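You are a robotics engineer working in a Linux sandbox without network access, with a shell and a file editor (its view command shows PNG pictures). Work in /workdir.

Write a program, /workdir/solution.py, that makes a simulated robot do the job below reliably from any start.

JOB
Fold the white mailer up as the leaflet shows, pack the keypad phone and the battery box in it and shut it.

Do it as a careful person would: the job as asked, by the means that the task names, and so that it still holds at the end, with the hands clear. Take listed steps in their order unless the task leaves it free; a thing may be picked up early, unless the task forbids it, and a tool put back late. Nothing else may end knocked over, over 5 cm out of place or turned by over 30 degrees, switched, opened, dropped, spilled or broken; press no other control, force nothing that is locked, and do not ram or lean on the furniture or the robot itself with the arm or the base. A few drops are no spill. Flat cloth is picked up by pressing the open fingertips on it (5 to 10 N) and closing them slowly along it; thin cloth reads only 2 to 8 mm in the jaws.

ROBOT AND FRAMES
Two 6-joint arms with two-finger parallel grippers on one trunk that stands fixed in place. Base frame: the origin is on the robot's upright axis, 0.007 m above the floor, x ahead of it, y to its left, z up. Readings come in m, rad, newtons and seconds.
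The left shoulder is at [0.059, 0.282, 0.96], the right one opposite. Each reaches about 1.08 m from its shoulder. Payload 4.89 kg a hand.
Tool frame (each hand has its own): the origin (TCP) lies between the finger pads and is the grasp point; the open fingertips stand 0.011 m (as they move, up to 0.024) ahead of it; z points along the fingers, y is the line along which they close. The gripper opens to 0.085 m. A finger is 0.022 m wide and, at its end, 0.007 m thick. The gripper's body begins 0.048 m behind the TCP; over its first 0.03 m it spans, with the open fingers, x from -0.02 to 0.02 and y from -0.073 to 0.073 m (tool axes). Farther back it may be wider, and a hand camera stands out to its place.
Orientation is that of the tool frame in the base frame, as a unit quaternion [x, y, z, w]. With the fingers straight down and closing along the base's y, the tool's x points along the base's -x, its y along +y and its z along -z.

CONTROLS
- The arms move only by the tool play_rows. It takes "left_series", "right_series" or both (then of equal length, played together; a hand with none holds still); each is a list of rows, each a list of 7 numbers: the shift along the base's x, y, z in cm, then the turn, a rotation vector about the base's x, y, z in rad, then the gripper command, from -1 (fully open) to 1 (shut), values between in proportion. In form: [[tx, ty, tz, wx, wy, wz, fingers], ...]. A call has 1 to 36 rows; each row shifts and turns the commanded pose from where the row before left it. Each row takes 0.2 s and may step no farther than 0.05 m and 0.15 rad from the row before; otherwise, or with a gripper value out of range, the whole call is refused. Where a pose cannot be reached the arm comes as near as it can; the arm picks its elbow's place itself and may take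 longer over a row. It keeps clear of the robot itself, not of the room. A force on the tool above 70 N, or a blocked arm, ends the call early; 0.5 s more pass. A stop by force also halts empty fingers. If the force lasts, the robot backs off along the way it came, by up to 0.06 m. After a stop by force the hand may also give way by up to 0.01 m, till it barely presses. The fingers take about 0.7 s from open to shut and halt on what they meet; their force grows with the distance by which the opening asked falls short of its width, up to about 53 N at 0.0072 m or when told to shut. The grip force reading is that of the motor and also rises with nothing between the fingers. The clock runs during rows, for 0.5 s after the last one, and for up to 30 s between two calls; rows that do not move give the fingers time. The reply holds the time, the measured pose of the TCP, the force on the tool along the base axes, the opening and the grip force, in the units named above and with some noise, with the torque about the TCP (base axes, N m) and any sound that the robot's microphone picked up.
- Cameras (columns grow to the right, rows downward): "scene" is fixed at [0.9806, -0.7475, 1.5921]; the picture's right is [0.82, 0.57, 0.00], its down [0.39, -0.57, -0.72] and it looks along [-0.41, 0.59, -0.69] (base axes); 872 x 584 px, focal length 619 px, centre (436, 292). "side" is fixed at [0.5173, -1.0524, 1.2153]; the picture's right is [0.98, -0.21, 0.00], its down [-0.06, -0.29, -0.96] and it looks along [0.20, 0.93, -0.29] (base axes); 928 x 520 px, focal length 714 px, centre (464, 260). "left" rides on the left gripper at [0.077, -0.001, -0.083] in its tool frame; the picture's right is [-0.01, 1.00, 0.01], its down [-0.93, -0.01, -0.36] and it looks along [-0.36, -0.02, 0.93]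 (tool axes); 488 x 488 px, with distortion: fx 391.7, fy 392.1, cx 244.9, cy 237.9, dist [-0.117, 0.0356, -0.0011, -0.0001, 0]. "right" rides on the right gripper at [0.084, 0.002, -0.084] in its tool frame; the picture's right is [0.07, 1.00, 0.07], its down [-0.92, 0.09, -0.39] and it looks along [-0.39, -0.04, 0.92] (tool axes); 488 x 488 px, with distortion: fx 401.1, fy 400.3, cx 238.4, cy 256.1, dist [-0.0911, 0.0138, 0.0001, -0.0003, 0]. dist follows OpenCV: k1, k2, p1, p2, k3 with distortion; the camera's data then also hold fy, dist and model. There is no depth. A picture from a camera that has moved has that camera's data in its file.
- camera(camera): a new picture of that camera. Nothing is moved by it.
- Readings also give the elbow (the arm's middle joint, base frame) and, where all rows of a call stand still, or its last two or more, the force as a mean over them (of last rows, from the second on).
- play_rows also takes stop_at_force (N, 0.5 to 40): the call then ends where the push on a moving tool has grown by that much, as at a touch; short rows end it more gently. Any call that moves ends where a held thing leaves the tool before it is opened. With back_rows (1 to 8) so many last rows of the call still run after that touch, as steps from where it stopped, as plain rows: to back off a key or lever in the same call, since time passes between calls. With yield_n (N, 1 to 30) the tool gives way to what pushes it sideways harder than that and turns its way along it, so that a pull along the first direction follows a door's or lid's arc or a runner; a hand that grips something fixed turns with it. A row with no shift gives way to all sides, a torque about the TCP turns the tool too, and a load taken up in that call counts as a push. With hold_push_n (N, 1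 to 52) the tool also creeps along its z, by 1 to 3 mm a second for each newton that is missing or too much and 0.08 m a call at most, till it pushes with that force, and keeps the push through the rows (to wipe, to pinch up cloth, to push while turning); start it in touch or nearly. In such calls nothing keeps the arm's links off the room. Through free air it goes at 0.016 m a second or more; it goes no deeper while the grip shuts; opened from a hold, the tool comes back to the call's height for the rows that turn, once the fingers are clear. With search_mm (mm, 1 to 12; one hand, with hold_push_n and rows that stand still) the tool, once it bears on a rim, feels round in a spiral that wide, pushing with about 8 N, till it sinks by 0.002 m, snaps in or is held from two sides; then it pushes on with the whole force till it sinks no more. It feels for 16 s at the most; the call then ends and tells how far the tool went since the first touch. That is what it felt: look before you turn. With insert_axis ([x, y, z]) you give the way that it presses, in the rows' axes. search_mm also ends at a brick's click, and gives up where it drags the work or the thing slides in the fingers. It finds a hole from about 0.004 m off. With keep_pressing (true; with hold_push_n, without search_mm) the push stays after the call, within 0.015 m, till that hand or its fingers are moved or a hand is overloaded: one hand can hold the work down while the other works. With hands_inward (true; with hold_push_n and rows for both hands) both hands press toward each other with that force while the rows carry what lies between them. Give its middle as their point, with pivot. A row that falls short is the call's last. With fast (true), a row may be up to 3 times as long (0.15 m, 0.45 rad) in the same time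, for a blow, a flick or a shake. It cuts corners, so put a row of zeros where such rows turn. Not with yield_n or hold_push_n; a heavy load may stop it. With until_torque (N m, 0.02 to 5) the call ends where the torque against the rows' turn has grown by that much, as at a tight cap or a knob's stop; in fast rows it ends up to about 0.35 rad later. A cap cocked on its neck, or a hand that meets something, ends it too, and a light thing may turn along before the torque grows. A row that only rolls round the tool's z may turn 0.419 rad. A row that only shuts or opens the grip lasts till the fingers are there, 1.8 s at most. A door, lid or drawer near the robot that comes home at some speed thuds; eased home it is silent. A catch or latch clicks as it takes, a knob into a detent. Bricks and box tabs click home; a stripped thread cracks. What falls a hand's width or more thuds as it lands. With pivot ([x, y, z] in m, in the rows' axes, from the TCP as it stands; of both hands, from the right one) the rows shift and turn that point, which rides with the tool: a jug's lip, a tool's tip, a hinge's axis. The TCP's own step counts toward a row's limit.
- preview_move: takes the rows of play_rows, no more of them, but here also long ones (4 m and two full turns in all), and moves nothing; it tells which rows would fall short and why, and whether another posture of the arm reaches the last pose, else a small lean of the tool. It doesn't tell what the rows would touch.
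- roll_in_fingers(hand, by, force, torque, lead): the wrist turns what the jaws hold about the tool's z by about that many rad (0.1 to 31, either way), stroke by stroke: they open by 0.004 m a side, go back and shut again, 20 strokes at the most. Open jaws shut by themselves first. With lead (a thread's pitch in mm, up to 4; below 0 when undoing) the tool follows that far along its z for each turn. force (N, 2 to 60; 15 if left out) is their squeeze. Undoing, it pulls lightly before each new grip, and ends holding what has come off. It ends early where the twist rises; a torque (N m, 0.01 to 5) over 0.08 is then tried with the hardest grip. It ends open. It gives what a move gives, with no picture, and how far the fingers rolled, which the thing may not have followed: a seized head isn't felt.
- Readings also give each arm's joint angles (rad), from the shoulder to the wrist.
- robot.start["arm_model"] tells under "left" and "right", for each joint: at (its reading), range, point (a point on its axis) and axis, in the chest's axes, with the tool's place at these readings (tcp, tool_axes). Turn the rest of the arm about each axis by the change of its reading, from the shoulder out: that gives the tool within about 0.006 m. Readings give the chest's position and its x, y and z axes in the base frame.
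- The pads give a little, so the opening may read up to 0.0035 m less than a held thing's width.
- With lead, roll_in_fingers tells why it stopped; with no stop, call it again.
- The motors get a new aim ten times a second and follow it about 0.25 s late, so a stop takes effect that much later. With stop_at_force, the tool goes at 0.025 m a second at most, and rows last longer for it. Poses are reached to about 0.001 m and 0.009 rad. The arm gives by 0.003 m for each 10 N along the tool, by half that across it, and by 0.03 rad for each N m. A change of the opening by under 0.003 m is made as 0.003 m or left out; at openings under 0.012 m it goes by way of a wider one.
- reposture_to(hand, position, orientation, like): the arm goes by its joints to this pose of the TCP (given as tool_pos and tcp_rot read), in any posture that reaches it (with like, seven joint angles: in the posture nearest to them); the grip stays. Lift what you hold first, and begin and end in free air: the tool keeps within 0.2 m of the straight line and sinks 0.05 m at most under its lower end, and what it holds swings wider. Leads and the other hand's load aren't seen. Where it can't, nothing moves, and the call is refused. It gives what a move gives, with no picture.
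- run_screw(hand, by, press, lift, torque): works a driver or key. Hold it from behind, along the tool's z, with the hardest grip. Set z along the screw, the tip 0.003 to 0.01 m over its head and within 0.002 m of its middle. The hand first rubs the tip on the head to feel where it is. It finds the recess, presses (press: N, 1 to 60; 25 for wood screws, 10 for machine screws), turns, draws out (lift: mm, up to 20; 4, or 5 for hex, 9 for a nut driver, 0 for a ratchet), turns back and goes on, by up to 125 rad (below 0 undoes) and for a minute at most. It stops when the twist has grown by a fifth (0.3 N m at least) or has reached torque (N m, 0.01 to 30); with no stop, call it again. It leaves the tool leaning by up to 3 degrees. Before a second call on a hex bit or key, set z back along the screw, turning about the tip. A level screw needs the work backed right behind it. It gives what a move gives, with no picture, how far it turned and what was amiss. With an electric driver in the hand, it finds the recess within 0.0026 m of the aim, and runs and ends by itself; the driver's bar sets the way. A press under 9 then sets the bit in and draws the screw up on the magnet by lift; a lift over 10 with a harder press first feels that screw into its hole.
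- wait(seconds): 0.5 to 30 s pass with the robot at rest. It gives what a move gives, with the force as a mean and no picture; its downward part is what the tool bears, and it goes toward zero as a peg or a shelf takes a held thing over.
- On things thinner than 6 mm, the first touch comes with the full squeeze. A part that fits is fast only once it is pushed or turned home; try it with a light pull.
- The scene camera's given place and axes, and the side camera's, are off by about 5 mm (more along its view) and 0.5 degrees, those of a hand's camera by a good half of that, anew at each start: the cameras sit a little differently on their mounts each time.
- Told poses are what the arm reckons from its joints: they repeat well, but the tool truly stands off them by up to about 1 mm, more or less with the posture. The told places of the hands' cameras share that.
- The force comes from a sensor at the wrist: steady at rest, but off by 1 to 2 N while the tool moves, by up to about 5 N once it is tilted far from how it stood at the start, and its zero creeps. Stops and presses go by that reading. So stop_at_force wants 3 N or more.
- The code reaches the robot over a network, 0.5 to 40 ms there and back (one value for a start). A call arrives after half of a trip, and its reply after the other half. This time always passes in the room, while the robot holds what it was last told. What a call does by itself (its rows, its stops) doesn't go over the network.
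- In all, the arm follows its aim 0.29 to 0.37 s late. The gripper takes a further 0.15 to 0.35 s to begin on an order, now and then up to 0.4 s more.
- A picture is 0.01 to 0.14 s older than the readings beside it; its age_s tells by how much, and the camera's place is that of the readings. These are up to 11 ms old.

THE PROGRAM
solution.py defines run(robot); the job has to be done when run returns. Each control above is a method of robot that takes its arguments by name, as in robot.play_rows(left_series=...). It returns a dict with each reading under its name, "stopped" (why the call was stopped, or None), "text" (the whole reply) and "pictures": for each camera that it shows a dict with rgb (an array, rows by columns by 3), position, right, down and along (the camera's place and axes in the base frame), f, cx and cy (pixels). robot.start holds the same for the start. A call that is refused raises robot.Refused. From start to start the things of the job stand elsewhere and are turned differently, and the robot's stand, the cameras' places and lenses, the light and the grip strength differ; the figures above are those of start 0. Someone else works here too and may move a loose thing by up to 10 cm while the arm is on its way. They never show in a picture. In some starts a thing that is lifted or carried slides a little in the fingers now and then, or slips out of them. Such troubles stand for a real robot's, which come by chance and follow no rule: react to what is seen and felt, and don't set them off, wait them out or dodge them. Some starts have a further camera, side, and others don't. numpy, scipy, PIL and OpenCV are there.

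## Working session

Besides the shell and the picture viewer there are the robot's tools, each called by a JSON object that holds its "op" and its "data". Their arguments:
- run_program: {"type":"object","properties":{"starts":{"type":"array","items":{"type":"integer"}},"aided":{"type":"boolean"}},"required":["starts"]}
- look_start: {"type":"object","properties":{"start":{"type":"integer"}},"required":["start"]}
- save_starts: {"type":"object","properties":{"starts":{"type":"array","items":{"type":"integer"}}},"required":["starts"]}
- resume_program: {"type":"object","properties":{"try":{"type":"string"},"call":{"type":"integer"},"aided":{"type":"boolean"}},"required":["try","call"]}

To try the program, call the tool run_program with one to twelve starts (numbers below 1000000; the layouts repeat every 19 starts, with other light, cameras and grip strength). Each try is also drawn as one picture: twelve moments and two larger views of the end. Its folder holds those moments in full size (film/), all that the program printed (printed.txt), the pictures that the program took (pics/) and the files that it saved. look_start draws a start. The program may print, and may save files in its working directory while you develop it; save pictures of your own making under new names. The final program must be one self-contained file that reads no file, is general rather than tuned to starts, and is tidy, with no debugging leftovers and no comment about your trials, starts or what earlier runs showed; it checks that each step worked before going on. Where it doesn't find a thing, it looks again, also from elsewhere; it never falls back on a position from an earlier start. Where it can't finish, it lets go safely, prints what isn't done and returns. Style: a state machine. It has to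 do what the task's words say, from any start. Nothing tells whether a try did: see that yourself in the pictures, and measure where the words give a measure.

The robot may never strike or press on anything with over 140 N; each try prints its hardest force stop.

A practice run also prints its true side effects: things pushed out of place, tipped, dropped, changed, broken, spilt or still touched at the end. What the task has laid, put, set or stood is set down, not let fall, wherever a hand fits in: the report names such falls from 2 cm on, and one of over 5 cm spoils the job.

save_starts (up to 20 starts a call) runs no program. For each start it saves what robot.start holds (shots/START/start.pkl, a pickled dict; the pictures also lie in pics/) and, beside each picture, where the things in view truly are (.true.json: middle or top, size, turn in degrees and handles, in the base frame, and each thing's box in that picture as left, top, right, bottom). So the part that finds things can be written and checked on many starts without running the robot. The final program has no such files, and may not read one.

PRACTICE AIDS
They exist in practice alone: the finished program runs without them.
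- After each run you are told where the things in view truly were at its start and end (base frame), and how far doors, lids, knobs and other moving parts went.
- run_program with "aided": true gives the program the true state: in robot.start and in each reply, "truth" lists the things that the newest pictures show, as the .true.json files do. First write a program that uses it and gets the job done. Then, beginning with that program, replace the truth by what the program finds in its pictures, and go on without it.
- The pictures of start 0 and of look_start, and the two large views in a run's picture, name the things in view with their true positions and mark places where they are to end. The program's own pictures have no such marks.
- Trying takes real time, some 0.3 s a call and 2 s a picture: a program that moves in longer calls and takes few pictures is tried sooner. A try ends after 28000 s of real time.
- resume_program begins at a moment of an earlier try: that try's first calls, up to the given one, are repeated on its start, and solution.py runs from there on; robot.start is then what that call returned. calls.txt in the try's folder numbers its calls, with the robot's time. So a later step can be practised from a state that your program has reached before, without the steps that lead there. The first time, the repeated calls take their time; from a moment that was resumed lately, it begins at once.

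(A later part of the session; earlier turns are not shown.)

```bash
cd /workdir && cat src/h_steps.py
```

```text
# ---------------------------------------------------------------- the job

Stage = namedtuple("Stage", "state side least")


def stages_led_by(lead):
    """The leaflet's steps: the state, the side that works, and the least angles (or count) that it must leave."""
    def ears(side):
        return {("front ear", side): 75, ("back ear", side): 75}

    return [Stage("lift_front", lead, {"front": 20}),
            Stage("raise_back", lead, {"back": 17}),
            Stage("fold_front", -lead, {"front": 72}),
            Stage("fold_back", lead, {"back": 72}),
            *(Stage("fold_ears", side, ears(side)) for side in (-lead, lead)),
            *(Stage("roll_side", side, {("outer", side): 80}) for side in (lead, -lead)),
            *(Stage("pack", 0, {"packed": count}) for count in (1, 2)),
            *(Stage("fold_wing", side, {("wing", side): 80}) for side in (-lead, lead)),
            Stage("fold_flap", lead, {"flap": 42}),
            Stage("tuck_flap", lead, {"lid": 72}),
            Stage("press_lid", lead, {"lid": 78})]


class Job(Bench):
    """The state machine: each state is a method that returns the name of the next, or None at the end."""

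    MOST_RECOVERIES, MOST_PLANS = 4, 10

    def __init__(self, robot):
        super().__init__(robot)
        self.state = "survey"
        self.visits = Counter()
        self.stages = []
        self.legs = []
        self.in_the_way = []
        self.cleared = []

    @property
    def side(self):
        return self.stages[0].side

    def advance(self):
        self.visits[self.state] += 1
        try:
            self.state = getattr(self, self.state)()
        except (Trouble, self.rig.robot.Refused) as trouble:
            print(f"{self.state}: {trouble}")
            self.state = "recover" if self.visits["recover"] < self.MOST_RECOVERIES else "give_up"

    def stage_is_done(self):
        reached = {**self.folds, "packed": len(self.packed)}
        return all(reached[name] >= least for name, least in self.stages[0].least.items())

    # ---- between the stages

    def check(self):
        """Go on to the next stage if the last look bears this one out."""
        if not self.stage_is_done():
            raise Trouble(f"{self.stages[0].state} did not take")
        self.stages.pop(0)
        self.visits.clear()
        return self.stages[0].state if self.stages else "finish"

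    def recover(self):
        """Let go, look at the work with both hands' cameras, and take the stage up again."""
        self.withdraw()
        if not self.stages:
            self.rest(*HANDS)
            return "survey"
        self.step_aside(-1, 1, clearance=240)
        loose = ("floor", "front", "back") if self.folds["back"] < 45 else ("lid",)
        self.observe(*self.stages[0].least, *loose)
        return "check" if self.stage_is_done() else self.stages[0].state

    def give_up(self):
        self.withdraw()
        with contextlib.suppress(Trouble):
            self.rest(*HANDS)
        print("Not done:", ", ".join(stage.state.replace("_", " ") for stage in self.stages or stages_led_by(1)))

    def finish(self):
        print("The mailer is folded, packed and shut.")

    # ---- getting the flat blank into place

    def survey(self):
        """Find the flat blank, the table and the things to pack."""
        def spot_blank(views):
            heights = self.rig.shoulder_height - np.arange(120, 340, 50)
            blank, support = max((find_blank(view, heights) for view in views), key=lambda found: found[1])
            if support > 0.5:
                self.box = blank
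            return support > 0.5

        spotted = spot_blank(self.fixed_views())
        views = [self.overview(hand, self.box.to_base((*BLANK_MIDDLE, 0))) for hand in HANDS]
        self.rest(*HANDS)
        views += self.fixed_views()
        if not spotted and not spot_blank(views):
            raise Trouble("the flat mailer is not to be seen")
        self.box, _, support = fit_mailer(views, self.box, {}, reaches=(25, 16, 8, 4, 2), height=True,
                                          mounts=[view.mount for view in views])
        if support < 0.5:
            raise Trouble("the cameras do not agree on the flat mailer")
        self.table = Table(views, self.box)
        views = [self.view_table(side) for side in (-1, 1)] + views
        self.table = Table(views, self.box)
        for name in set(ITEM_LENGTHS) - self.note_items(views):
            self.locate(name)
        return "plan"

    def plan(self):
        """Choose the next move that brings the blank to where both arms can fold it."""
        movable = [name for name in self.items if name not in self.cleared]
        self.in_the_way, self.legs = plan_slide(self.box, self.table, self.items, movable, self.rig.arm_base)
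        if self.in_the_way:
            return "make_room"
        if not self.legs or self.visits["plan"] > self.MOST_PLANS:
            return "measure"
        return "drag_blank" if self.legs[0][0] is None else "slide_blank"

    def make_room(self):
        name = self.in_the_way[0]
        frames = [self.box] + [frame for _, leg in self.legs for frame in leg]
        self.rest(*HANDS)
        self.locate(name)
        self.shift_item(name, covered(ELBOW_ROOM, frames))
        self.cleared.append(name)
        return "plan"

    def drag_blank(self):
        """Press lightly on the blank's middle and draw it along; it lags a little behind the fingers."""
        start, end = (frame.to_base((*BLANK_MIDDLE, 0)) for frame in (self.box, self.legs[0][1][-1]))
        side = self.nearer_side((start + end) / 2)
        hand = HAND_OF_SIDE[side]
        self.rest(OTHER[hand])
        above = self.rig.within_reach(hand, np.r_[start + (0, 0, 18), self.rig.easy_heading(hand, start), 0, 0, 0])
        self.go(hand, *self.way_to(hand, above, 70))
        self.bear_down(side, shifted(above, z=self.feel_top(hand, above) + sole(above)), 10, 0)
        self.go(hand, shifted(self.rig.aim[hand], 1.25 * (end - start)), speed=60)
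        self.let_go(side)
        self.box = self.legs[0][1][-1]
        self.look_at(hand, end, 420)
        self.observe()
        return "plan"

    def slide_blank(self):
        """Cage the blank between both hands' fingertips and take it along the plan's first leg."""
        rig, (cage, frames) = self.rig, self.legs[0]

        def caging(side, frame, slack, lift):
            pose = frame.pose((*(side * cage * (CAGE_CORNER + slack)), 0), headings[side])
            pose = rig.within_reach(HAND_OF_SIDE[side], pose)
            return shifted(pose, z=tops[side] + sole(pose) + lift)

        def twist(side, heading):
            spots = [frame.pose((*(side * cage * CAGE_CORNER), 0), heading) for frame in frames]
            return max(abs(wrap(spot[3] - rig.easy_heading(HAND_OF_SIDE[side], spot))) for spot in spots)

        def both(way, **options):
            self.go_both({hand: way(side) for side, hand in HAND_OF_SIDE.items()}, **options)

        headings = {side: min((FRONT, BACK), key=lambda heading: twist(side, heading)) for side in (-1, 1)}
        tops = dict.fromkeys((-1, 1), self.box.origin[2])
        loose, tight = (7, 14), (-0.9, -0.4)
        both(lambda side: self.way_to(HAND_OF_SIDE[side], caging(side, self.box, loose, 75), 75), still=1)
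        if self.observe() > 10:
            return "plan"
        both(lambda side: [caging(side, self.box, loose, 14)], speed=150)
        for side, hand in HAND_OF_SIDE.items():
            tops[side] = self.feel_top(hand, rig.aim[hand])
        both(lambda side: [caging(side, self.box, slack, -0.5) for slack in (loose, tight)], speed=25)
        both(lambda side: [caging(side, frame, tight, -0.3) for frame in frames], speed=110)
        both(lambda side: [caging(side, frames[-1], (5, 5), lift) for lift in (0, 120)], still=1)
        self.box = frames[-1]
        self.observe()
        return "plan"

    def measure(self):
        """Fix the table's height by touch, and the blank's place and the cameras' mounts from close views."""
        rig, middle = self.rig, self.box.to_base((0, 30, 0))
        place = Places(*self.box.origin[:2], self.box.yaw, self.table, rig.arm_base)
        lead = min((-1, 1), key=place.strain)
        hand = HAND_OF_SIDE[lead]
        probe = rig.within_reach(hand, self.box.pose((0, 15, 15), FRONT))
        self.rest(OTHER[hand])
        self.go(hand, *self.way_to(hand, probe, 90))
        top = self.feel_top(hand, probe) - CARD
        views = []
        for hand in (hand, OTHER[hand]):
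            views += [self.look_at(hand, middle, *stance) for stance in ((300, -75), (300, 75), (400, 0, 20))]
            self.rest(hand)
        self.box, _, support = fit_mailer(views + self.fixed_views(), Frame(*self.box.origin[:2], top, self.box.yaw), {},
                                          reaches=(10, 6, 3, 2, 2), mounts=list(rig.mounts.values()))
        if support < 0.7:
            raise Trouble("the flat mailer is not where it was")
        self.stages = stages_led_by(lead)
        self.visits.clear()
        return self.stages[0].state

    # ---- front and back wall

    def lift_front(self):
        """Lift the front wall off the table by the friction of a fingertip pressed against its edge."""
        side, hand = self.side, HAND_OF_SIDE[self.side]
        self.step_aside(-1, 1)
        self.observe()
        start = self.folds["front"] if self.folds["front"] > 4 else 0
        above = shifted(self.at_front_edge(side, 0, -6), (0, 0, 10))
        self.go(hand, *self.way_to(hand, above, 90))
        level = self.feel_top(hand, above) - 0.3 + WALL_H * sin(start)
        self.hold(-side, 0, 15, lean=25, force=42, turn=70)
        self.go(hand, shifted(above, z=level), shifted(self.at_front_edge(side, start, 5), z=level), speed=20, still=2)
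        self.go(hand, *(self.at_front_edge(side, angle, 4.5) for angle in np.arange(start + 4, 69, 4)), speed=30, still=2)
        self.go(hand, shifted(self.rig.aim[hand], self.box.axes @ (0, -50, 0)), speed=70)
        self.let_go(-side)
        self.step_aside(-1, 1)
        self.folds["front"] = 30
        self.observe("front")
        return "check"

    def raise_back(self):
        """With the back wall held flat, swing the floor up by the front wall, which breaks the back crease."""
        side, hand, front = self.side, HAND_OF_SIDE[self.side], self.folds["front"]
        self.hold(-side, 30, 92, lean=15, turn=70)
        way = [self.pushing(FRONT, side * 30, (-WALL_Y, CARD / 2) + 2 * WALL_Y * unit(angle),
                            angle + np.interp(angle, [0, 6, 66], [21, front, front + 10]), 48, 35, side * 8)
               for angle in range(0, 67, 6)]
        self.go(hand, *self.way_to(hand, shifted(way[0], self.box.axes @ (0, -32, 0)), 130))
        self.go(hand, *way, speed=100, still=10)
        self.go(hand, *way[-2:3:-1], shifted(way[4], self.box.axes @ (0, -30, 0)), speed=100)
        self.let_go(-side)
        self.step_aside(-side, clearance=130)
        self.hold_floor(side)
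        self.folds["back"] = 26
        self.observe("front", "back")
        return "check"

    def fold_front(self):
        """Bend the front wall so far past upright that it springs back to upright."""
        side, hand = self.side, HAND_OF_SIDE[self.side]
        self.hold_floor(-side)
        way = [self.pushing(FRONT, side * 45, (WALL_Y, CARD / 2), angle, 50, np.interp(angle, [30, 130], [35, 10]), side * 8)
               for angle in np.linspace(21, 148, 11)]
        self.go(hand, *self.way_to(hand, shifted(way[0], self.box.axes @ (0, -32, 0)), 90))
        self.go(hand, *way, speed=60)
        self.rig.wait(6)
        self.go(hand, *way[-2:2:-1], speed=110)
        self.step_aside(side, clearance=120)
        self.folds["front"] = 84
        self.observe("front")
        return "check"

    def fold_back(self):
        """Raise the lid by its flap, then slide down behind it and bend the back wall far past upright."""
        side, hand = self.side, HAND_OF_SIDE[self.side]

        def behind(angle, radius):
            return self.pushing(BACK, -side * 10, (WALL_Y, CARD / 2), angle, radius, 0, side * 8)

        self.hold(-side, 180, 10, lean=15)
        self.let_go(side)
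        self.step_aside(side, clearance=120)
        rising = [self.under_flap(side, angle) for angle in range(10, 131, 10)]
        self.go(hand, shifted(rising[0], self.box.axes @ (side * 110, 0, 0)), rising[0])
        self.go(hand, *rising, speed=150)
        self.go(hand, behind(138, 150), behind(141, 100), behind(144, 52), behind(148, 50), speed=110)
        self.rig.wait(6)
        self.go(hand, behind(140, 52), behind(135, 170), *rising[:4:-1], speed=170)
        self.go(hand, shifted(self.rig.aim[hand], self.box.axes @ (side * 130, 0, 0)), self.aside(side), still=1)
        self.let_go(-side)
        self.step_aside(-side)
        self.folds.update(floor=0, back=83)
        self.observe("front", "back")
        return "check"

    # ---- ears and side walls

    def fold_ears(self):
        side, hand = self.side, HAND_OF_SIDE[self.side]
        self.hold(-side, 38, -6, turn=90)
        for wall in ("back", "front"):
            way = [self.behind_ear(wall, side, angle) for angle in range(-15, 166, 15)]
            self.go(hand, *self.way_to(hand, shifted(way[0], self.box.axes @ (side * 40, 0, 3)), 75))
            self.go(hand, *way, speed=70)
            self.rig.wait(4)
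            self.go(hand, *way[-2:4:-1], speed=100)
            self.go(hand, shifted(way[5], self.box.axes @ (side * 60, 0, 30)))
            self.folds[wall + " ear", side] = 93
        self.let_go(-side)
        self.step_aside(-1, 1)
        self.observe("front", "back", ("front ear", side), ("back ear", side))
        return "check"

    def roll_side(self):
        """Raise a side's panels, roll the inner wall over the ears, and press its tabs into their slots."""
        rig, side = self.rig, self.side
        hand, helper = HAND_OF_SIDE[side], HAND_OF_SIDE[-side]
        first = not self.is_rolled(-side)
        self.grip_front(-side)
        if first:
            self.square_back_wall(side)

        # Tipping the box back by its front wall lets the finger under the flat panels.
        way = [self.behind_side(side, angle) for angle in np.linspace(13, 169, 18)]
        grip = rig.aim[helper]
        self.go_both({hand: self.way_to(hand, shifted(way[0], self.box.axes @ (0, -35, 0)), 75),
                      helper: [self.pitched(grip, WALL_Y, 0, -angle) for angle in range(3, 16, 3)]})
        self.go(hand, way[0], speed=60)
        self.go(helper, grip, speed=40)
        self.go(hand, *way, speed=100)

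        self.go(hand, self.astride_side(side, -10, 6), speed=25, still=2)
        way = [self.astride_side(side, angle, 4 * (angle < 20)) for angle in (10, 30, 50, 65, 75, 83, 90)]
        pinch = shifted(way[-1], opening=6)
        rig.clicks = 0
        self.press_on(hand, *way[:3], speed=30)
        for pose in way[3:-1]:
            self.press_on(hand, pose, speed=30)
        self.press_on(hand, pinch, speed=30, still=2)
        if rig.opening(hand) > 12:
            raise Trouble("the inner wall did not come down")

        # The palm presses on the wall's top while the fingers keep the inner wall over the slots.
        self.press_on(hand, shifted(pinch, z=self.box.origin[2] - 10), speed=20, still=2)
        self.folds.update({(panel, side): 90.0 for panel in ("outer", "top", "inner")}, front=89, back=88)
        self.release(-side)
        if not rig.clicks:
            self.step_aside(-side)
            self.square_back_wall(-side)
            self.step_aside(-side)
        if first and rig.clicks:
            self.bend_lid_back(-side)
        self.press_on(hand, shifted(pinch, z=self.box.origin[2] + 11), speed=60)
        self.release(side, lift=70)
        self.step_aside(-1, 1)
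        self.observe("lid", ("outer", side))
        return "check"

    # ---- packing

    def pack(self):
        """Lay the next thing lengthwise in the middle of the box."""
        name = next(name for name in ITEM_LENGTHS if name not in self.packed)
        side, _, lean = grasp = self.choose_grasp(self.locate(name))
        hand = HAND_OF_SIDE[side]
        if abs(lean) > 6 and self.visits["pack"] <= self.visits["recover"] + 1:
            self.shift_item(name, covered(BOX_ROOM, [self.box]))
            return "pack"
        self.step_aside(-side, clearance=240)
        self.pick(name, grasp)

        def at(x, y, z):
            return self.box.pose((x, y - 2.5, z), FRONT + side * 90, opening=self.rig.aim[hand][6])

        way = self.way_in(side, self.items[name])
        self.observe()
        self.go(hand, *(at(*point, CARRY_LIFT + 4) for point in way), at(*way[-1], 85), at(0, 0, 85), at(0, 0, 50), speed=150)
        self.set_down(hand, 19)
        self.step_aside(side)
        self.observe("lid")
        return "check"

    # ---- the lid

    def fold_wing(self):
        """While the other hand steadies the lid, bend a wing so far in that it springs back to square."""
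        side, hand = self.side, HAND_OF_SIDE[self.side]
        self.grip_flap(-side, 63)
        way = [self.behind_wing(side, angle, self.folds["lid"]) for angle in range(-15, 166, 15)]
        self.go(hand, *(shifted(way[0], self.box.axes @ (side * x, 12, 0)) for x in (70, 0)), still=1)
        self.go(hand, *way, speed=65)
        self.rig.wait(4)
        self.go(hand, *way[-2:4:-1], speed=100)
        self.go(hand, shifted(way[5], self.box.axes @ (side * 60, 0, 0)), self.aside(side))
        self.release_flap(-side, 63)
        self.folds["wing", side] = 93
        self.observe("lid", ("wing", side))
        return "check"

    def fold_flap(self):
        """Pinch the flap and turn it against the lid, which leans back meanwhile."""
        side, hand = self.side, HAND_OF_SIDE[self.side]
        self.hold_rim(-side)
        self.grip_flap(side, 44)
        for angles in np.linspace((self.folds["lid"], self.folds["flap"]), (-48, 96), 4)[1:]:
            self.press_on(hand, self.astride_flap(side, 44, 0, *angles), speed=40)
        self.rig.wait(5)
        self.press_on(hand, *(self.astride_flap(side, 44, 0, *angles) for angles in ((-30, 70), (-15, 54))), speed=60)
        self.release_flap(side, 44)
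        self.folds.update(lid=-20, flap=54)
        self.observe("lid", "flap")
        return "check"

    def tuck_flap(self):
        """Bring the lid down between two fingers, the front one curling the flap in behind the front wall."""
        side, hand = self.side, HAND_OF_SIDE[self.side]
        self.hold_rim(-side)
        way = [self.astride_lid(side, lid, flap, -8, widest=0)
               for lid, flap in np.linspace((self.folds["lid"], self.folds["flap"]), (10, 63), 4)]
        self.go(hand, *self.way_to(hand, shifted(way[0], self.box.axes @ (0, 14, 0)), 235))
        self.go(hand, *way, speed=50)
        self.go(hand, self.astride_lid(side, 10, 63, -8, 30), speed=25, still=1)
        for lid, flap, lean, slack in ((20, 68, -5, 20), (30, 78, 0, 10), (38, 92, 5, 3), (43, 108, 9, 0),
                                       (48, 123, 13, 0), (58, 124, 19, 0), (68, 120, 24, 0)):
            self.press_on(hand, self.astride_lid(side, lid, flap, lean, slack), speed=25)
        self.press_on(hand, self.on_lid(side, 70, 64, 70, 20), speed=25)
        self.press_on(hand, *(self.on_lid(side, lid, 64, 70, 0.6 * (90 - lid) - 3) for lid in (75, 82, 89)), speed=30)
        self.go(hand, shifted(self.rig.aim[hand], (0, 0, 70)), speed=80)
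        self.let_go(-side)
        self.step_aside(-1, 1)
        self.folds.update(lid=88, flap=90)
        self.observe("lid", "flap")
        return "check"

    def press_lid(self):
        side, hand = self.side, HAND_OF_SIDE[self.side]
        home = self.on_lid(side, 90, 92, 0, 0)
        self.go(hand, *self.way_to(hand, shifted(home, (0, 0, 30)), 130), still=1)
        self.go(hand, shifted(home, (0, 0, -8)), speed=30)
        self.rig.wait(3)
        self.step_aside(side)
        self.folds["lid"] = 91
        self.observe("lid")
        return "check"


def run(robot):
    job = Job(robot)
    while job.state:
        job.advance()
```

```bash
cd /workdir && cat src/e_plan.py src/b_model.py; cat sm lg ed.py build.py
```

```text
# ---------------------------------------------------------------- where to work
# Two shut fingertips in opposite inner corners cage the flat blank, so that it follows the hands.
# Where only one hand reaches it, that hand drags it by its middle.

CAGE_CORNER = np.array([145.0, 66.5])
CAGES = [np.array(signs) for signs in ((1, 1), (1, -1), (-1, 1), (-1, -1))]
BLANK_MIDDLE = 0.0, 60.0
UPRIGHT_REACH = 340.0, 890.0
TRUNK_FRONT = 160.0
ELBOW_ROOM = np.vstack([OUTLINE[::5], [(side * x, y) for side in (-1, 1) for x, y in (
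    (20, -170), (60, -170), (170, -115), (215, -115), (215, -80), (170, 90), (210, 90))]])
BOX_ROOM = np.array([(x, y) for x in range(-120, 121, 30) for y in range(-70, 141, 30)])


def covered(room, frames):
    """Points all over the table's area that a room round the mailer covers at these frames."""
    return np.vstack([frame.origin[:2] + share * room @ frame.axes[:2, :2].T
                      for frame in frames for share in (0.25, 0.5, 0.75, 1)])


def distance_to_segment(points, a, b):
    run = b - a
    share = np.clip(((points - a) * run).sum(-1) / (run * run).sum(-1), 0, 1)
    return np.linalg.norm(points - a - share[..., None] * run, axis=-1)


def shortfall(values, least):
    """The squares by which values fall short of a bound, summed over the last axis."""
    return (np.maximum(least - values, 0) ** 2).sum(-1)


class Places:
    """An array of places for the mailer on the table, and how well they suit the arms."""

    def __init__(self, x, y, yaw, table, arm_base):
        self.x, self.y, self.yaw = (np.asarray(values)[..., None] for values in (x, y, yaw))
        self.table, self.arm_base = table, arm_base

    def points(self, local):
        x, y = np.transpose(local)
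        c, s = cos(self.yaw), sin(self.yaw)
        return np.stack([self.x + c * x - s * y, self.y + s * x + c * y], -1)

    def span(self, side, local):
        return np.linalg.norm(self.points(local) - self.arm_base[HAND_OF_SIDE[side]], axis=-1)

    def depth(self, local):
        return self.table.depth(self.points(local))

    def crowding(self, local, distance, gap=25):
        """How much too near the points come to a thing, given the function for the distance from it."""
        return shortfall(distance(self.points(local)).min(-1, keepdims=True) * 25 / gap, 25)

    def strain(self, lead):
        """How awkward the folding is, with the hand on the lead side raising the lid."""
        askew = np.abs(wrap(self.yaw[..., 0] - FRONT))
        pressed = [(x, y) for x in (-SIDE_X, SIDE_X) for y in (-WALL_Y, WALL_Y)] + [(lead * 26, -125), (-lead * 175, 10)]
        strain = (askew / 4) ** 2 + (askew / 9) ** 6 + shortfall(self.depth(pressed), 42) / 3
        strain += shortfall(-self.span(lead, [(lead * 233, 236)]), -850) / 20
        strain += self.crowding([(lead * x, 250) for x in (150, 200, 250, 300)], self.table.room_at) / 4
        for side in (-1, 1):
            far_wrists, near_wrists = [(side * 75, 177)], [(side * 205, -254), (side * 80, -300)]
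            strain += shortfall(-self.span(side, far_wrists), -825) / 20 + shortfall(self.span(side, near_wrists), 335) / 12
            strain += shortfall(self.points([(side * 60, -320)])[..., 0], TRUNK_FRONT + 30)
        return strain

    def can_cage(self, cage):
        tips = {side: self.points([side * cage * CAGE_CORNER])[..., 0, :] for side in (-1, 1)}
        able = tips[-1][..., 1] > tips[1][..., 1] - 100
        for side, hand in HAND_OF_SIDE.items():
            span = np.linalg.norm(tips[side] - self.arm_base[hand], axis=-1)
            able &= (span > UPRIGHT_REACH[0]) & (span < UPRIGHT_REACH[1]) & (self.table.depth(tips[side]) > 22)
            able &= distance_to_segment(tips[-side], self.arm_base[hand], tips[side]) > 210
        return able

    def can_drag(self):
        return np.minimum(*(self.span(side, [BLANK_MIDDLE]) for side in (-1, 1)))[..., 0] < UPRIGHT_REACH[1] + 60


def plan_slide(blank, table, items, movable, arm_base):
    """The cheapest way to a good working place: the movable things to be cleared off it, and its legs.

    A leg is a cage, given by the signs of the right hand's corner (None for a drag), and a list of frames.
    """
    axes = [start + step * np.arange(min(0, (low - start) // step), max(0, (high - start) // step) + 1)
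            for start, step, low, high in ((blank.origin[0], 20, 380, 860), (blank.origin[1], 20, -400, 400),
                                           (blank.yaw, 7.5, blank.yaw, blank.yaw + 355))]
    grid = np.meshgrid(*axes, indexing="ij")
    places = Places(*grid, table, arm_base)
    grips = [*CAGES, None]
    node = np.arange((len(grips) + 1) * grid[0].size).reshape(-1, *grid[0].shape)
    free = node[-1]
    first = free[tuple(np.abs(axis - start).argmin() for axis, start in zip(axes, (*blank.origin[:2], blank.yaw)))]

    links = []
    for layer, cage in zip(node, grips):
        able = (places.can_drag() if cage is None else places.can_cage(cage))
        links.append((layer[able], free[able], np.zeros(able.sum())))
        for axis in range(2 if cage is None else 3):
            both = able & np.roll(able, 1, axis) & ((axis == 2) | (np.indices(able.shape)[axis] > 0))
            links.append((layer[both], np.roll(layer, 1, axis)[both], np.full(both.sum(), 8 if cage is None else 1)))
    tails, heads, lengths = map(np.concatenate, zip(*links))

    things = {None: (table.room_at, 16), **{name: (item.distance, 25) for name, item in items.items()}}
    passing = {name: places.crowding(OUTLINE[::5], *thing) / 4 for name, thing in things.items()}
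    staying = {name: places.crowding(ELBOW_ROOM, *thing) for name, thing in things.items()}
    passing[None] += 1 + shortfall(places.depth([BLANK_MIDDLE]), 80) / 100
    staying[None] += np.minimum(places.strain(-1), places.strain(1))
    plans = []
    for cleared in itertools.chain(*(itertools.combinations(movable, count) for count in range(len(movable) + 1))):
        toll, stay = (sum(costs[name] for name in costs if name not in cleared).ravel() for costs in (passing, staying))
        tolls = lengths * (toll[tails % free.size] + toll[heads % free.size]) / 2 + 25 * (lengths == 0)
        graph = sparse.csr_matrix((tolls, (tails, heads)), shape=(node.size, node.size))
        cost, before = sparse.csgraph.dijkstra(graph, False, first, return_predecessors=True)
        total = cost[free.ravel()] + stay + 100 * len(cleared)
        plans.append((total.min(), cleared, free.flat[total.argmin()], before))
    _, cleared, at, before = min(plans, key=lambda plan: plan[0])

    path = []
    while at >= 0:
        layer, *cell = np.unravel_index(at, node.shape)
        x, y, yaw = (axis[k] for axis, k in zip(axes, cell))
        path.insert(0, (layer, Frame(x, y, blank.origin[2], yaw)))
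        at = before[at]
    return cleared, [(grips[layer], [frame for _, frame in steps])
                     for layer, steps in itertools.groupby(path, lambda step: step[0]) if layer < len(grips)]


def free_spot(item, others, taken, table, arm_base, side):
    """The nearest place for a thing that a side's hand carries: in easy reach, and off the others and the taken points."""
    steps = np.arange(-450, 451, 15)
    dx, dy, turn = (axis.ravel() for axis in np.meshgrid(steps, steps, (-70, -35, 0, 35, 70)))
    x, y, z = item.frame.origin
    places = Places(x + dx, y + dy, item.frame.yaw + turn, table, arm_base)
    rim = places.points([(a * item.length / 2, b * item.width / 2) for a in (-1, 0, 1) for b in (-1, 1)])
    span, other_span = (places.span(arm, [(0, 0)]) for arm in (side, -side))
    near, far = UPRIGHT_REACH[0], UPRIGHT_REACH[1] - 20
    farthest = max(far, np.hypot(*((x, y) - arm_base[HAND_OF_SIDE[side]])))
    cost = (shortfall(cKDTree(taken).query(rim)[0], 40) + sum(shortfall(other.distance(rim), 45) for other in others)
            + shortfall(table.room_at(rim), 70) + shortfall(table.depth(rim), 35)
            + shortfall(span, near) + shortfall(-span, -farthest) + shortfall(-np.minimum(span, other_span), -far))
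    best = np.argmin(4 * cost + np.hypot(dx, dy) + np.abs(turn))
    return Frame(x + dx[best], y + dy[best], z, item.frame.yaw + turn[best])


# ---------------------------------------------------------------- the mailer
# Its frame: the origin under the middle of the floor panel, y toward the lid, z up.

CARD = 3.0
WALL_Y, WALL_H, EAR_X, EAR_L = 54.0, 59.0, 90.0, 50.0
SIDE_X, TOP_W, INNER_H = 93.3, 6.7, 57.5
LID_L, WING_X, WING_L, FLAP_L = 104.6, 82.0, 50.5, 53.4
SIDE_END = SIDE_X + WALL_H + TOP_W + INNER_H
FLAP_END = WALL_Y + WALL_H + LID_L + FLAP_L
RIM_Z = WALL_H + CARD / 2


class Panel:
    """A panel of the flat blank: where it hinges on its parent, and its runs of cut edge.

    Its rim is sampled all round; between the runs lie creases and slits.
    """

    def __init__(self, parent, hinge, cuts):
        self.parent = parent
        self.hinge = np.r_[hinge, CARD / 2]
        self.axis = np.r_[unit(bearing(hinge) - 90), 0]
        outline = np.vstack(cuts).astype(float)
        sense = np.sign(cv2.contourArea(outline.astype(np.float32), True))
        is_cut = [k + 1 < len(run) for run in cuts for k in range(len(run))]
        samples = []
        for a, b, cut in zip(outline, np.roll(outline, -1, 0), is_cut):
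            count, way = int(round(np.hypot(*(b - a)) / (4 if cut else 8))), bearing(sense * (b - a))
            samples += [(a + (b - a) * (k + 0.5) / count + (not cut) * 0.8 * unit(way - 90), unit(way), cut)
                        for k in range(count)]
        self.points, self.tangents, self.cut = map(np.array, zip(*samples))
        self.corner = outline.min(0) - 2
        self.mask = np.zeros((np.ptp(outline, axis=0)[::-1] + 5).astype(int), np.uint8)
        cv2.fillPoly(self.mask, [np.round(outline - self.corner).astype(np.int32)], 1)

    def covers(self, points):
        cells = np.clip(np.round(points - self.corner), 0, np.array(self.mask.shape[::-1]) - 1).astype(int)
        return self.mask[cells[:, 1], cells[:, 0]] > 0


def cut_blank():
    def mirrored(run, sx, sy=1):
        return [(sx * x, sy * y) for x, y in run]

    def both_halves(run):
        return run + mirrored(run, -1)[::-1]

    notch = [(11 * cos(a), 11 * sin(a) - 113) for a in (0, 25, 50, 77)]
    flap_corner = [(56 + 22 * cos(a), 249 + 22 * sin(a)) for a in (0, 22, 45, 68, 90)]
    wing = [(83, 116), (90, 117), (100, 122), (110, 129), (120, 140), (127, 151), (132.5, 160), (132.5, 194),
            (83, 212)]
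    panels = {
        "floor": Panel(None, (0, WALL_Y), [[p] for p in both_halves([(SIDE_X, -WALL_Y), (SIDE_X, WALL_Y)])]),
        "front": Panel("floor", (0, -WALL_Y), [[(90, -54)], both_halves([(90, -113)] + notch), [(-90, -54)]]),
        "back": Panel("floor", (0, WALL_Y), [[p] for p in both_halves([(90, 54), (90, 113)])]),
        "lid": Panel("back", (0, 113), [[p] for p in both_halves([(82.5, 113), (82.5, 217.6)])]),
        "flap": Panel("lid", (0, 217.6), [both_halves([(78, 217.6)] + flap_corner)]),
    }
    ear = [(90, 57), (136, 57), (140, 61), (140, 96), (115, 109.5), (90, 111.3)]
    for side in (-1, 1):
        for wall, sy in (("front", -1), ("back", 1)):
            run = mirrored(ear, side, sy)
            panels[wall + " ear", side] = Panel(wall, (side * EAR_X, 0), [run[:1], run[1:]])
        outer = [[(SIDE_X, -55.5)], [(140, -55.5), (152.3, -55.5)], [(152.3, 55.5), (140, 55.5)], [(SIDE_X, 55.5)]]
        top = [[(152.3, -51.5), (159, -51.5)], [(159, 51.5), (152.3, 51.5)]]
        inner = [[(159, -51.5), (SIDE_END, -48.7), (SIDE_END, -41)], [(SIDE_END, -16), (SIDE_END, 16)],
                 [(SIDE_END, 41), (SIDE_END, 48.7), (159, 51.5)]]
        panels["outer", side] = Panel("floor", (side * SIDE_X, 0), [mirrored(r, side) for r in outer])
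        panels["top", side] = Panel(("outer", side), (side * 152.3, 0), [mirrored(r, side) for r in top])
        panels["inner", side] = Panel(("top", side), (side * 159, 0), [mirrored(r, side) for r in inner])
        panels["wing", side] = Panel("lid", (side * WING_X, 0), [mirrored(wing, side)])
    return panels


PANELS = cut_blank()
RIM_PANELS = [name for name, panel in PANELS.items() for _ in panel.points]
RIM_IS_CUT = np.concatenate([panel.cut for panel in PANELS.values()])
OUTLINE = np.vstack([panel.points for panel in PANELS.values()])[RIM_IS_CUT]
OUTLINE_NORMALS = np.vstack([panel.tangents for panel in PANELS.values()])[RIM_IS_CUT] @ [[0, -1], [1, 0]]


def fold_panels(frame, folds):
    """For each panel, the rotation and shift that take its flat coordinates to the base frame."""
    placed = {None: (frame.axes, frame.origin)}
    for name, panel in PANELS.items():
        rot, shift = placed[panel.parent]
        bend = cv2.Rodrigues(panel.axis * np.radians(folds.get(name, 0.0)))[0]
        placed[name] = rot @ bend, shift + rot @ (panel.hinge - bend @ panel.hinge)
    return placed


def rim_seen_from(eye, frame, folds):
    """Points on the rims of the faces turned to the eye, and tangents that keep the card on their left."""
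    placed = fold_panels(frame, folds)
    points, tangents = [], []
    for name, panel in PANELS.items():
        rot, shift = placed[name]
        inside = (eye - shift) @ rot[:, 2] > CARD / 2
        points.append(panel.points @ rot[:, :2].T + shift + inside * CARD * rot[:, 2])
        tangents.append(panel.tangents @ rot[:, :2].T * (1 if inside else -1))
    return np.vstack(points), np.vstack(tangents)


def in_sight(eye, frame, folds, doubtful=()):
    """Which rim points show: those that no panel hides and, unless they are cut edge, no panel backs.

    Panels that hang on a doubtful fold are left out.
    """
    def sure(name):
        return name is None or name not in doubtful and sure(PANELS[name].parent)

    points, tangents = rim_seen_from(eye, frame, folds)
    outward = np.cross(points - eye, tangents)
    probes = points + ~RIM_IS_CUT[:, None] * 5 * outward / np.linalg.norm(outward, axis=1, keepdims=True)
    sure_panels = set(filter(sure, PANELS))
    clear = np.array([name in sure_panels for name in RIM_PANELS])
    for name, (rot, shift) in fold_panels(frame, folds).items():
        if name in sure_panels:
            local, local_eye = (probes - shift) @ rot, (eye - shift) @ rot
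            share = (CARD / 2 - local[:, 2]) / (local_eye[2] - local[:, 2] + 1e-9)
            hits = local + share[:, None] * (local_eye - local)
            clear &= ~(((share > 0) | ~RIM_IS_CUT) & (share < 1) & PANELS[name].covers(hits[:, :2]))
    return clear
#!/bin/bash
# summary of the last n runs (or named ones)
if [[ "$1" == *_* ]]; then L=$(for x in "$@"; do ls -d /workdir/runs/$x; done); else L=$(ls -d /workdir/runs/*|tail -${1:-1}); fi
for d in $L; do echo; echo "#### $(basename $d)"; grep -v '^#\|^  items\|^== check\|^begin\|^== plan' $d/log.txt | cut -c1-200 | tr '\n' ' ' | sed 's/== /\n/g; s/> obs sup/|/g; s/  */ /g; s/ [0-9.]*s err//g'; done
#!/bin/bash
for d in $(ls -d /workdir/runs/*|tail -${1:-1}); do echo $d $(cd $d; ls s*.pkl 2>/dev/null| sed 's/.pkl//'); grep -v '^  *[~^]*$' $d/log.txt; done
def sub(f,a,b,n=1):
    p='/workdir/src/'+[x for x in __import__('os').listdir('/workdir/src') if x.startswith(f+'_')][0]
    s=open(p).read(); assert a in s,('missing',a[:60]); assert n!=1 or s.count(a)==1,('many',a[:60]); open(p,'w').write(s.replace(a,b))
def put(f,code):
    """replace (or append) the methods/functions given in code"""
    import re
    p='/workdir/src/'+[x for x in __import__('os').listdir('/workdir/src') if x.startswith(f+'_')][0]
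    s=open(p).read(); code=code.strip('\n')+'\n'; ind=re.match(' *',code).group()
    for blk in re.split(r'\n+(?=%sdef )'%ind,code):
        blk=blk.rstrip('\n')+'\n'; name=re.match(r' *def (\w+)',blk).group(1)
        m=re.search(r'^%sdef %s\(.*\n(?:(?:%s .*)?\n)*'%(ind,name,ind),s,re.M)
        if m:
            old=m.group(); s=s[:m.start()]+blk+old[len(old.rstrip('\n'))+1:]+s[m.end():]
        else: s=s.rstrip('\n')+('\n\n' if ind else '\n\n\n')+blk
    open(p,'w').write(s)
import sys,glob
parts=sorted(glob.glob('/workdir/src/[a-y]_*.py'))
code=''.join(open(p).read() for p in parts)
open('/workdir/lib.py','w').write(code)
if len(sys.argv)>1 and sys.argv[1]=='final':
    open('/workdir/solution.py','w').write(code)
elif len(sys.argv)>1:
    conf=dict(a.split('=',1) for a in sys.argv[2:])
    open('/workdir/solution.py','w').write(code+'\nCONF='+repr(conf)+'\n'+open('/workdir/src/z_dev.py').read())
```

```bash
cd /workdir && cut -c1-220 runs/047_start4/log.txt | sed -n 1,140p
```

```text
begin 17:24:24
== survey 0
#3 t4 rest R(-87,-638,306) e(0,0,0) F(0,1,0) box(8,0,-17 -0/0)
#4 t7 look_at L(-152,29,363) e(0,0,0) F(1,0,0) w85
#6 t9 rest L(-345,161,307) e(0,0,1) F(0,0,0)
#7 t13 look_at R(-125,-147,362) e(-1,0,0) F(0,1,0) w85
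#9 t16 rest L(-345,161,307) e(0,0,1) F(0,0,0) R(-88,-639,306) e(-1,0,0) F(0,0,0)
#12 t21 rest R(-98,-638,325) e(0,0,0) F(0,0,0) box(-2,0,2 -0/0)
#13 t23 look_at L(-298,106,363) e(0,0,0) F(1,0,0) w85
#15 t25 rest L(-355,161,325) e(0,0,0) F(0,0,0)
#16 t28 look_at R(48,-263,362) e(-1,0,-1) F(-1,1,0) w85
  items batte [432. 507.] 82x52 err [-2.  0.] -0 phone [981.  36.] 117x49 err [1. 2.] -0
== plan 17
> plan [638.4 158.2 734.8] -18 () ['c6', 'c8'] [638. 158.] -108
== slide_blank 17
#18 t37 slide_blank L(-152,81,75) e(0,0,0) F(-1,1,0) R(152,-81,75) e(0,0,0) F(1,0,1)
> obs sup 0.81 0.9s err [ 1.7 -0.2] 0.2
#23 t40 slide_blank L(-152,81,14) e(0,0,0) F(0,0,0) R(152,-81,14) e(0,0,0) F(0,0,0)
#24 t42 feel_top L(-152,81,1) e(0,0,0) F(0,1,1) touch
#25 t44 feel_top R(152,-81,1) e(0,0,0) F(0,0,1) touch
#26 t46 slide_blank L(-146,68,1) e(-2,1,1) F(-5,5,4) R(146,-68,1) e(2,-2,1) F(5,-4,3) box(0,0,2 1/0)
#27 t48 slide_blank L(-101,124,1) e(0,0,0) F(1,0,0) R(99,-127,1) e(0,0,0) F(0,1,0) box(-1,-2,2 -27/0) rfe=1 stops so far: 1, the hardest at 70 N stopped in row 6 (left hand): the force on the tool passed its limit at 70 
slide_blank: a hand did not get through: stopped in row 6 (left hand): the force on the tool passed its limit at 70 N (the readings are from after the stop); the commanded pose is now the measured one
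== recover 27
#28 t50 withdraw L(-100,124,71) e(0,0,0) F(0,0,0) box(0,0,2 -26/0) stops so far: 1, the hardest at 70 N
#29 t52 withdraw R(101,-125,71) e(2,1,0) F(-1,0,-1) stops so far: 1, the hardest at 70 N
#30 t56 rest L(-354,161,325) e(0,0,0) F(0,0,0) R(-99,-638,325) e(0,1,0) F(0,1,0) stops so far: 1, the hardest at 70 N
== survey 30
#33 t58 rest R(196,-614,323) e(0,0,0) F(0,1,0) box(-3,0,1 0/0) stops so far: 1, the hardest at 70 N
#34 t61 look_at L(-124,-32,363) e(0,0,0) F(0,0,0) w85 stops so far: 1, the hardest at 70 N
#36 t63 rest L(-392,-14,323) e(0,0,0) F(0,0,0) stops so far: 1, the hardest at 70 N
#37 t66 look_at R(-30,-190,362) e(-1,0,-1) F(0,1,-1) w85 stops so far: 1, the hardest at 70 N
#39 t70 rest L(-392,-14,323) e(0,0,0) F(0,0,0) R(196,-615,323) e(0,-1,0) F(-1,1,0) stops so far: 1, the hardest at 70 N
#42 t74 rest R(198,-615,324) e(0,-1,0) F(-1,0,0) box(-1,0,1 0/0) stops so far: 1, the hardest at 70 N
#43 t76 look_at L(-314,-39,363) e(0,0,0) F(0,1,0) w85 stops so far: 1, the hardest at 70 N
#45 t78 rest L(-391,-14,325) e(0,0,1) F(0,0,1) stops so far: 1, the hardest at 70 N
#46 t81 look_at R(160,-212,363) e(0,1,0) F(0,0,1) w85 stops so far: 1, the hardest at 70 N
  items batte [432. 508.] 82x52 err [-2. -0.] -0 phone [981.  36.] 117x49 err [1. 2.] -0
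== plan 47
> plan [639.  156.9 735.6] -44 () ['c2', 'c8'] [639. 157.] -104
== slide_blank 47
#48 t90 slide_blank L(-152,81,75) e(0,0,0) F(0,0,0) R(152,-81,75) e(0,0,0) F(-1,0,1) stops so far: 1, the hardest at 70 N
> obs sup 0.93 0.9s err [ 1.3 -0.2] -0.4
#53 t92 slide_blank L(-152,81,14) e(0,1,0) F(-1,1,1) R(152,-81,14) e(0,0,0) F(0,0,0) stops so far: 1, the hardest at 70 N
#54 t94 feel_top L(-152,81,0) e(0,0,0) F(0,0,1) stops so far: 1, the hardest at 70 N touch
#55 t97 feel_top R(152,-81,0) e(0,0,0) F(0,1,2) stops so far: 1, the hardest at 70 N touch
#56 t98 slide_blank L(-146,67,0) e(-2,1,0) F(-7,6,3) R(147,-68,0) e(2,-2,0) F(6,-5,3) box(-1,-1,1 1/0) stops so far: 1, the hardest at 70 N
#57 t99 slide_blank L(-137,85,0) e(-3,1,0) F(-8,4,2) R(137,-85,0) e(2,-1,0) F(6,-4,1) box(0,0,1 -7/0) stops so far: 1, the hardest at 70 N
#58 t101 slide_blank L(-139,90,120) e(0,0,0) F(0,0,0) R(140,-91,120) e(0,0,0) F(0,0,0) box(0,-1,1 -7/0) stops so far: 1, the hardest at 70 N
> obs sup 0.95 0.8s err [0.8 0.4] -0.5
== plan 62
> plan [638.8 155.7 735.6] -51 () ['c8'] [639. 156.] -104
== slide_blank 62
#63 t106 slide_blank L(-152,-81,75) e(0,-1,0) F(0,1,0) R(151,81,75) e(-1,0,0) F(1,0,0) box(-1,0,1 0/0) stops so far: 1, the hardest at 70 N
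> obs sup 0.87 0.9s err [0.8 0.5] -0.5
#68 t108 slide_blank L(-152,-81,14) e(0,0,0) F(0,1,0) R(151,80,14) e(-1,0,0) F(0,0,1) box(-1,-1,1 0/0) stops so far: 1, the hardest at 70 N
#69 t110 feel_top L(-152,-81,0) e(0,0,0) F(0,1,1) stops so far: 1, the hardest at 70 N touch
#70 t113 feel_top R(151,81,0) e(0,0,0) F(0,1,2) stops so far: 1, the hardest at 70 N touch
#71 t114 slide_blank L(-146,-68,0) e(-1,-1,1) F(-4,-3,3) R(146,67,0) e(2,1,1) F(4,3,3) box(0,0,1 -1/0) stops so far: 1, the hardest at 70 N
#72 t117 slide_blank L(-145,68,0) e(0,0,0) F(0,0,1) R(145,-70,0) e(0,0,0) F(0,-1,2) box(0,-1,1 -50/0) lfe=1 stops so far: 2, the hardest at 70 N stopped in row 8 (left hand): the force on the tool passed its limit at 70 
slide_blank: a hand did not get through: stopped in row 8 (left hand): the force on the tool passed its limit at 70 N (the readings are from after the stop); the commanded pose is now the measured one
== recover 72
#73 t119 withdraw L(-144,69,70) e(0,0,0) F(0,0,0) box(-1,-1,1 -50/0) stops so far: 2, the hardest at 70 N
#74 t121 withdraw R(145,-69,70) e(0,1,0) F(0,1,0) stops so far: 2, the hardest at 70 N
#75 t125 rest L(-386,-62,324) e(0,0,0) F(0,0,0) R(270,-585,324) e(-1,0,0) F(0,0,0) stops so far: 2, the hardest at 70 N
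== survey 75
#78 t127 rest R(619,-173,322) e(0,-1,0) F(-1,0,0) box(-2,-3,-0 0/0) stops so far: 2, the hardest at 70 N
#79 t130 look_at L(-3,-95,362) e(1,0,0) F(0,0,1) w85 stops so far: 2, the hardest at 70 N
#81 t132 rest L(-204,-337,322) e(0,-1,0) F(-1,0,0) stops so far: 2, the hardest at 70 N
#82 t136 look_at R(162,-97,363) e(0,0,0) F(0,0,0) w85 stops so far: 2, the hardest at 70 N
#84 t139 rest L(-204,-337,322) e(0,0,0) F(0,0,0) R(619,-172,322) e(0,0,0) F(-1,0,0) stops so far: 2, the hardest at 70 N
#87 t143 rest R(620,-172,325) e(0,0,0) F(-1,1,0) box(-1,-2,2 0/0) stops so far: 2, the hardest at 70 N
#88 t145 look_at L(-141,-286,363) e(0,0,0) F(0,0,0) w85 stops so far: 2, the hardest at 70 N
#90 t147 rest L(-204,-336,325) e(0,0,0) F(0,0,0) stops so far: 2, the hardest at 70 N
#91 t150 look_at R(265,17,363) e(0,0,0) F(-1,0,0) w85 stops so far: 2, the hardest at 70 N
  items batte [433. 507.] 82x52 err [-2.  0.] -0 phone [982.  36.] 117x49 err [0. 2.] -0
== plan 92
> plan [639.7 154.9 735.2] -101 () [] [640. 155.] -101
== measure 92
#93 t157 rest L(-204,-336,325) e(0,0,0) F(0,0,0) stops so far: 2, the hardest at 70 N
#94 t160 measure R(0,15,15) e(0,0,0) F(0,0,0) stops so far: 2, the hardest at 70 N
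#95 t162 feel_top R(0,15,4) e(0,0,0) F(-1,0,1) stops so far: 2, the hardest at 70 N touch
#96 t165 look_at R(-5,22,178) e(0,1,0) F(0,-1,0) stops so far: 2, the hardest at 70 N
#98 t170 look_at R(8,35,178) e(-1,0,0) F(-1,0,0) stops so far: 2, the hardest at 70 N
#100 t173 look_at R(92,-62,242) e(-1,0,-1) F(-1,1,0) stops so far: 2, the hardest at 70 N
#102 t177 rest R(620,-172,324) e(-1,0,0) F(-1,1,0) stops so far: 2, the hardest at 70 N
#103 t180 look_at L(-10,28,178) e(0,0,0) F(-1,-1,0) stops so far: 2, the hardest at 70 N
#105 t186 look_at L(9,28,178) e(0,0,0) F(-1,0,1) stops so far: 2, the hardest at 70 N
#107 t189 look_at L(-3,-101,243) e(0,0,0) F(1,1,0) stops so far: 2, the hardest at 70 N
#109 t192 rest L(-203,-336,325) e(1,0,0) F(0,0,0) stops so far: 2, the hardest at 70 N
== lift_front 111
#112 t196 step_aside L(-180,-70,200) e(0,0,0) F(0,-1,-2) R(179,-70,200) e(-1,0,0) F(0,0,0) box(0,0,1 0/0) stops so far: 2, the hardest at 70 N
> obs sup 0.97 0.9s err [-0.3  0.4] -0.2
#117 t200 lift_front R(25,-123,10) e(-1,1,0) F(0,0,1) stops so far: 2, the hardest at 70 N
#118 t202 feel_top R(25,-123,0) e(-1,1,0) F(0,0,1) stops so far: 2, the hardest at 70 N touch
#119 t206 bear_down L(0,16,42) e(0,1,0) F(-1,-1,0) stops so far: 2, the hardest at 70 N
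#120 t208 bear_down L(0,16,6) e(0,1,19) F(2,-13,47) stops so far: 2, the hardest at 70 N
#121 t209 bear_down L(0,16,7) e(-1,4,19) F(0,-6,45) stops so far: 2, the hardest at 70 N
#122 t211 lift_front lF(0,-6,44) R(26,-117,0) e(0,-4,1) F(-1,-10,1) stops so far: 2, the hardest at 70 N
#123 t216 lift_front lF(0,-6,44) R(26,-81,52) e(0,0,1) F(0,0,0) box(0,1,1 0/0) F=14 stops so far: 2, the hardest at 70 N
#124 t218 lift_front lF(0,-5,44) R(26,-131,51) e(0,0,0) F(0,1,0) stops so far: 2, the hardest at 70 N
#125 t219 let_go L(0,15,18) e(0,0,-1) F(-1,-1,-1) stops so far: 2, the hardest at 70 N
#126 t224 step_aside L(-180,-70,200) e(0,0,0) F(0,-1,-1) R(180,-70,200) e(0,0,0) F(-2,0,0) stops so far: 2, the hardest at 70 N
obs2:1806 < lift_front:1527 < advance:1353 < run:1844 TypeError("can't multiply sequence by non-int of type 'numpy.bool'")
real 262 17:28:46
```

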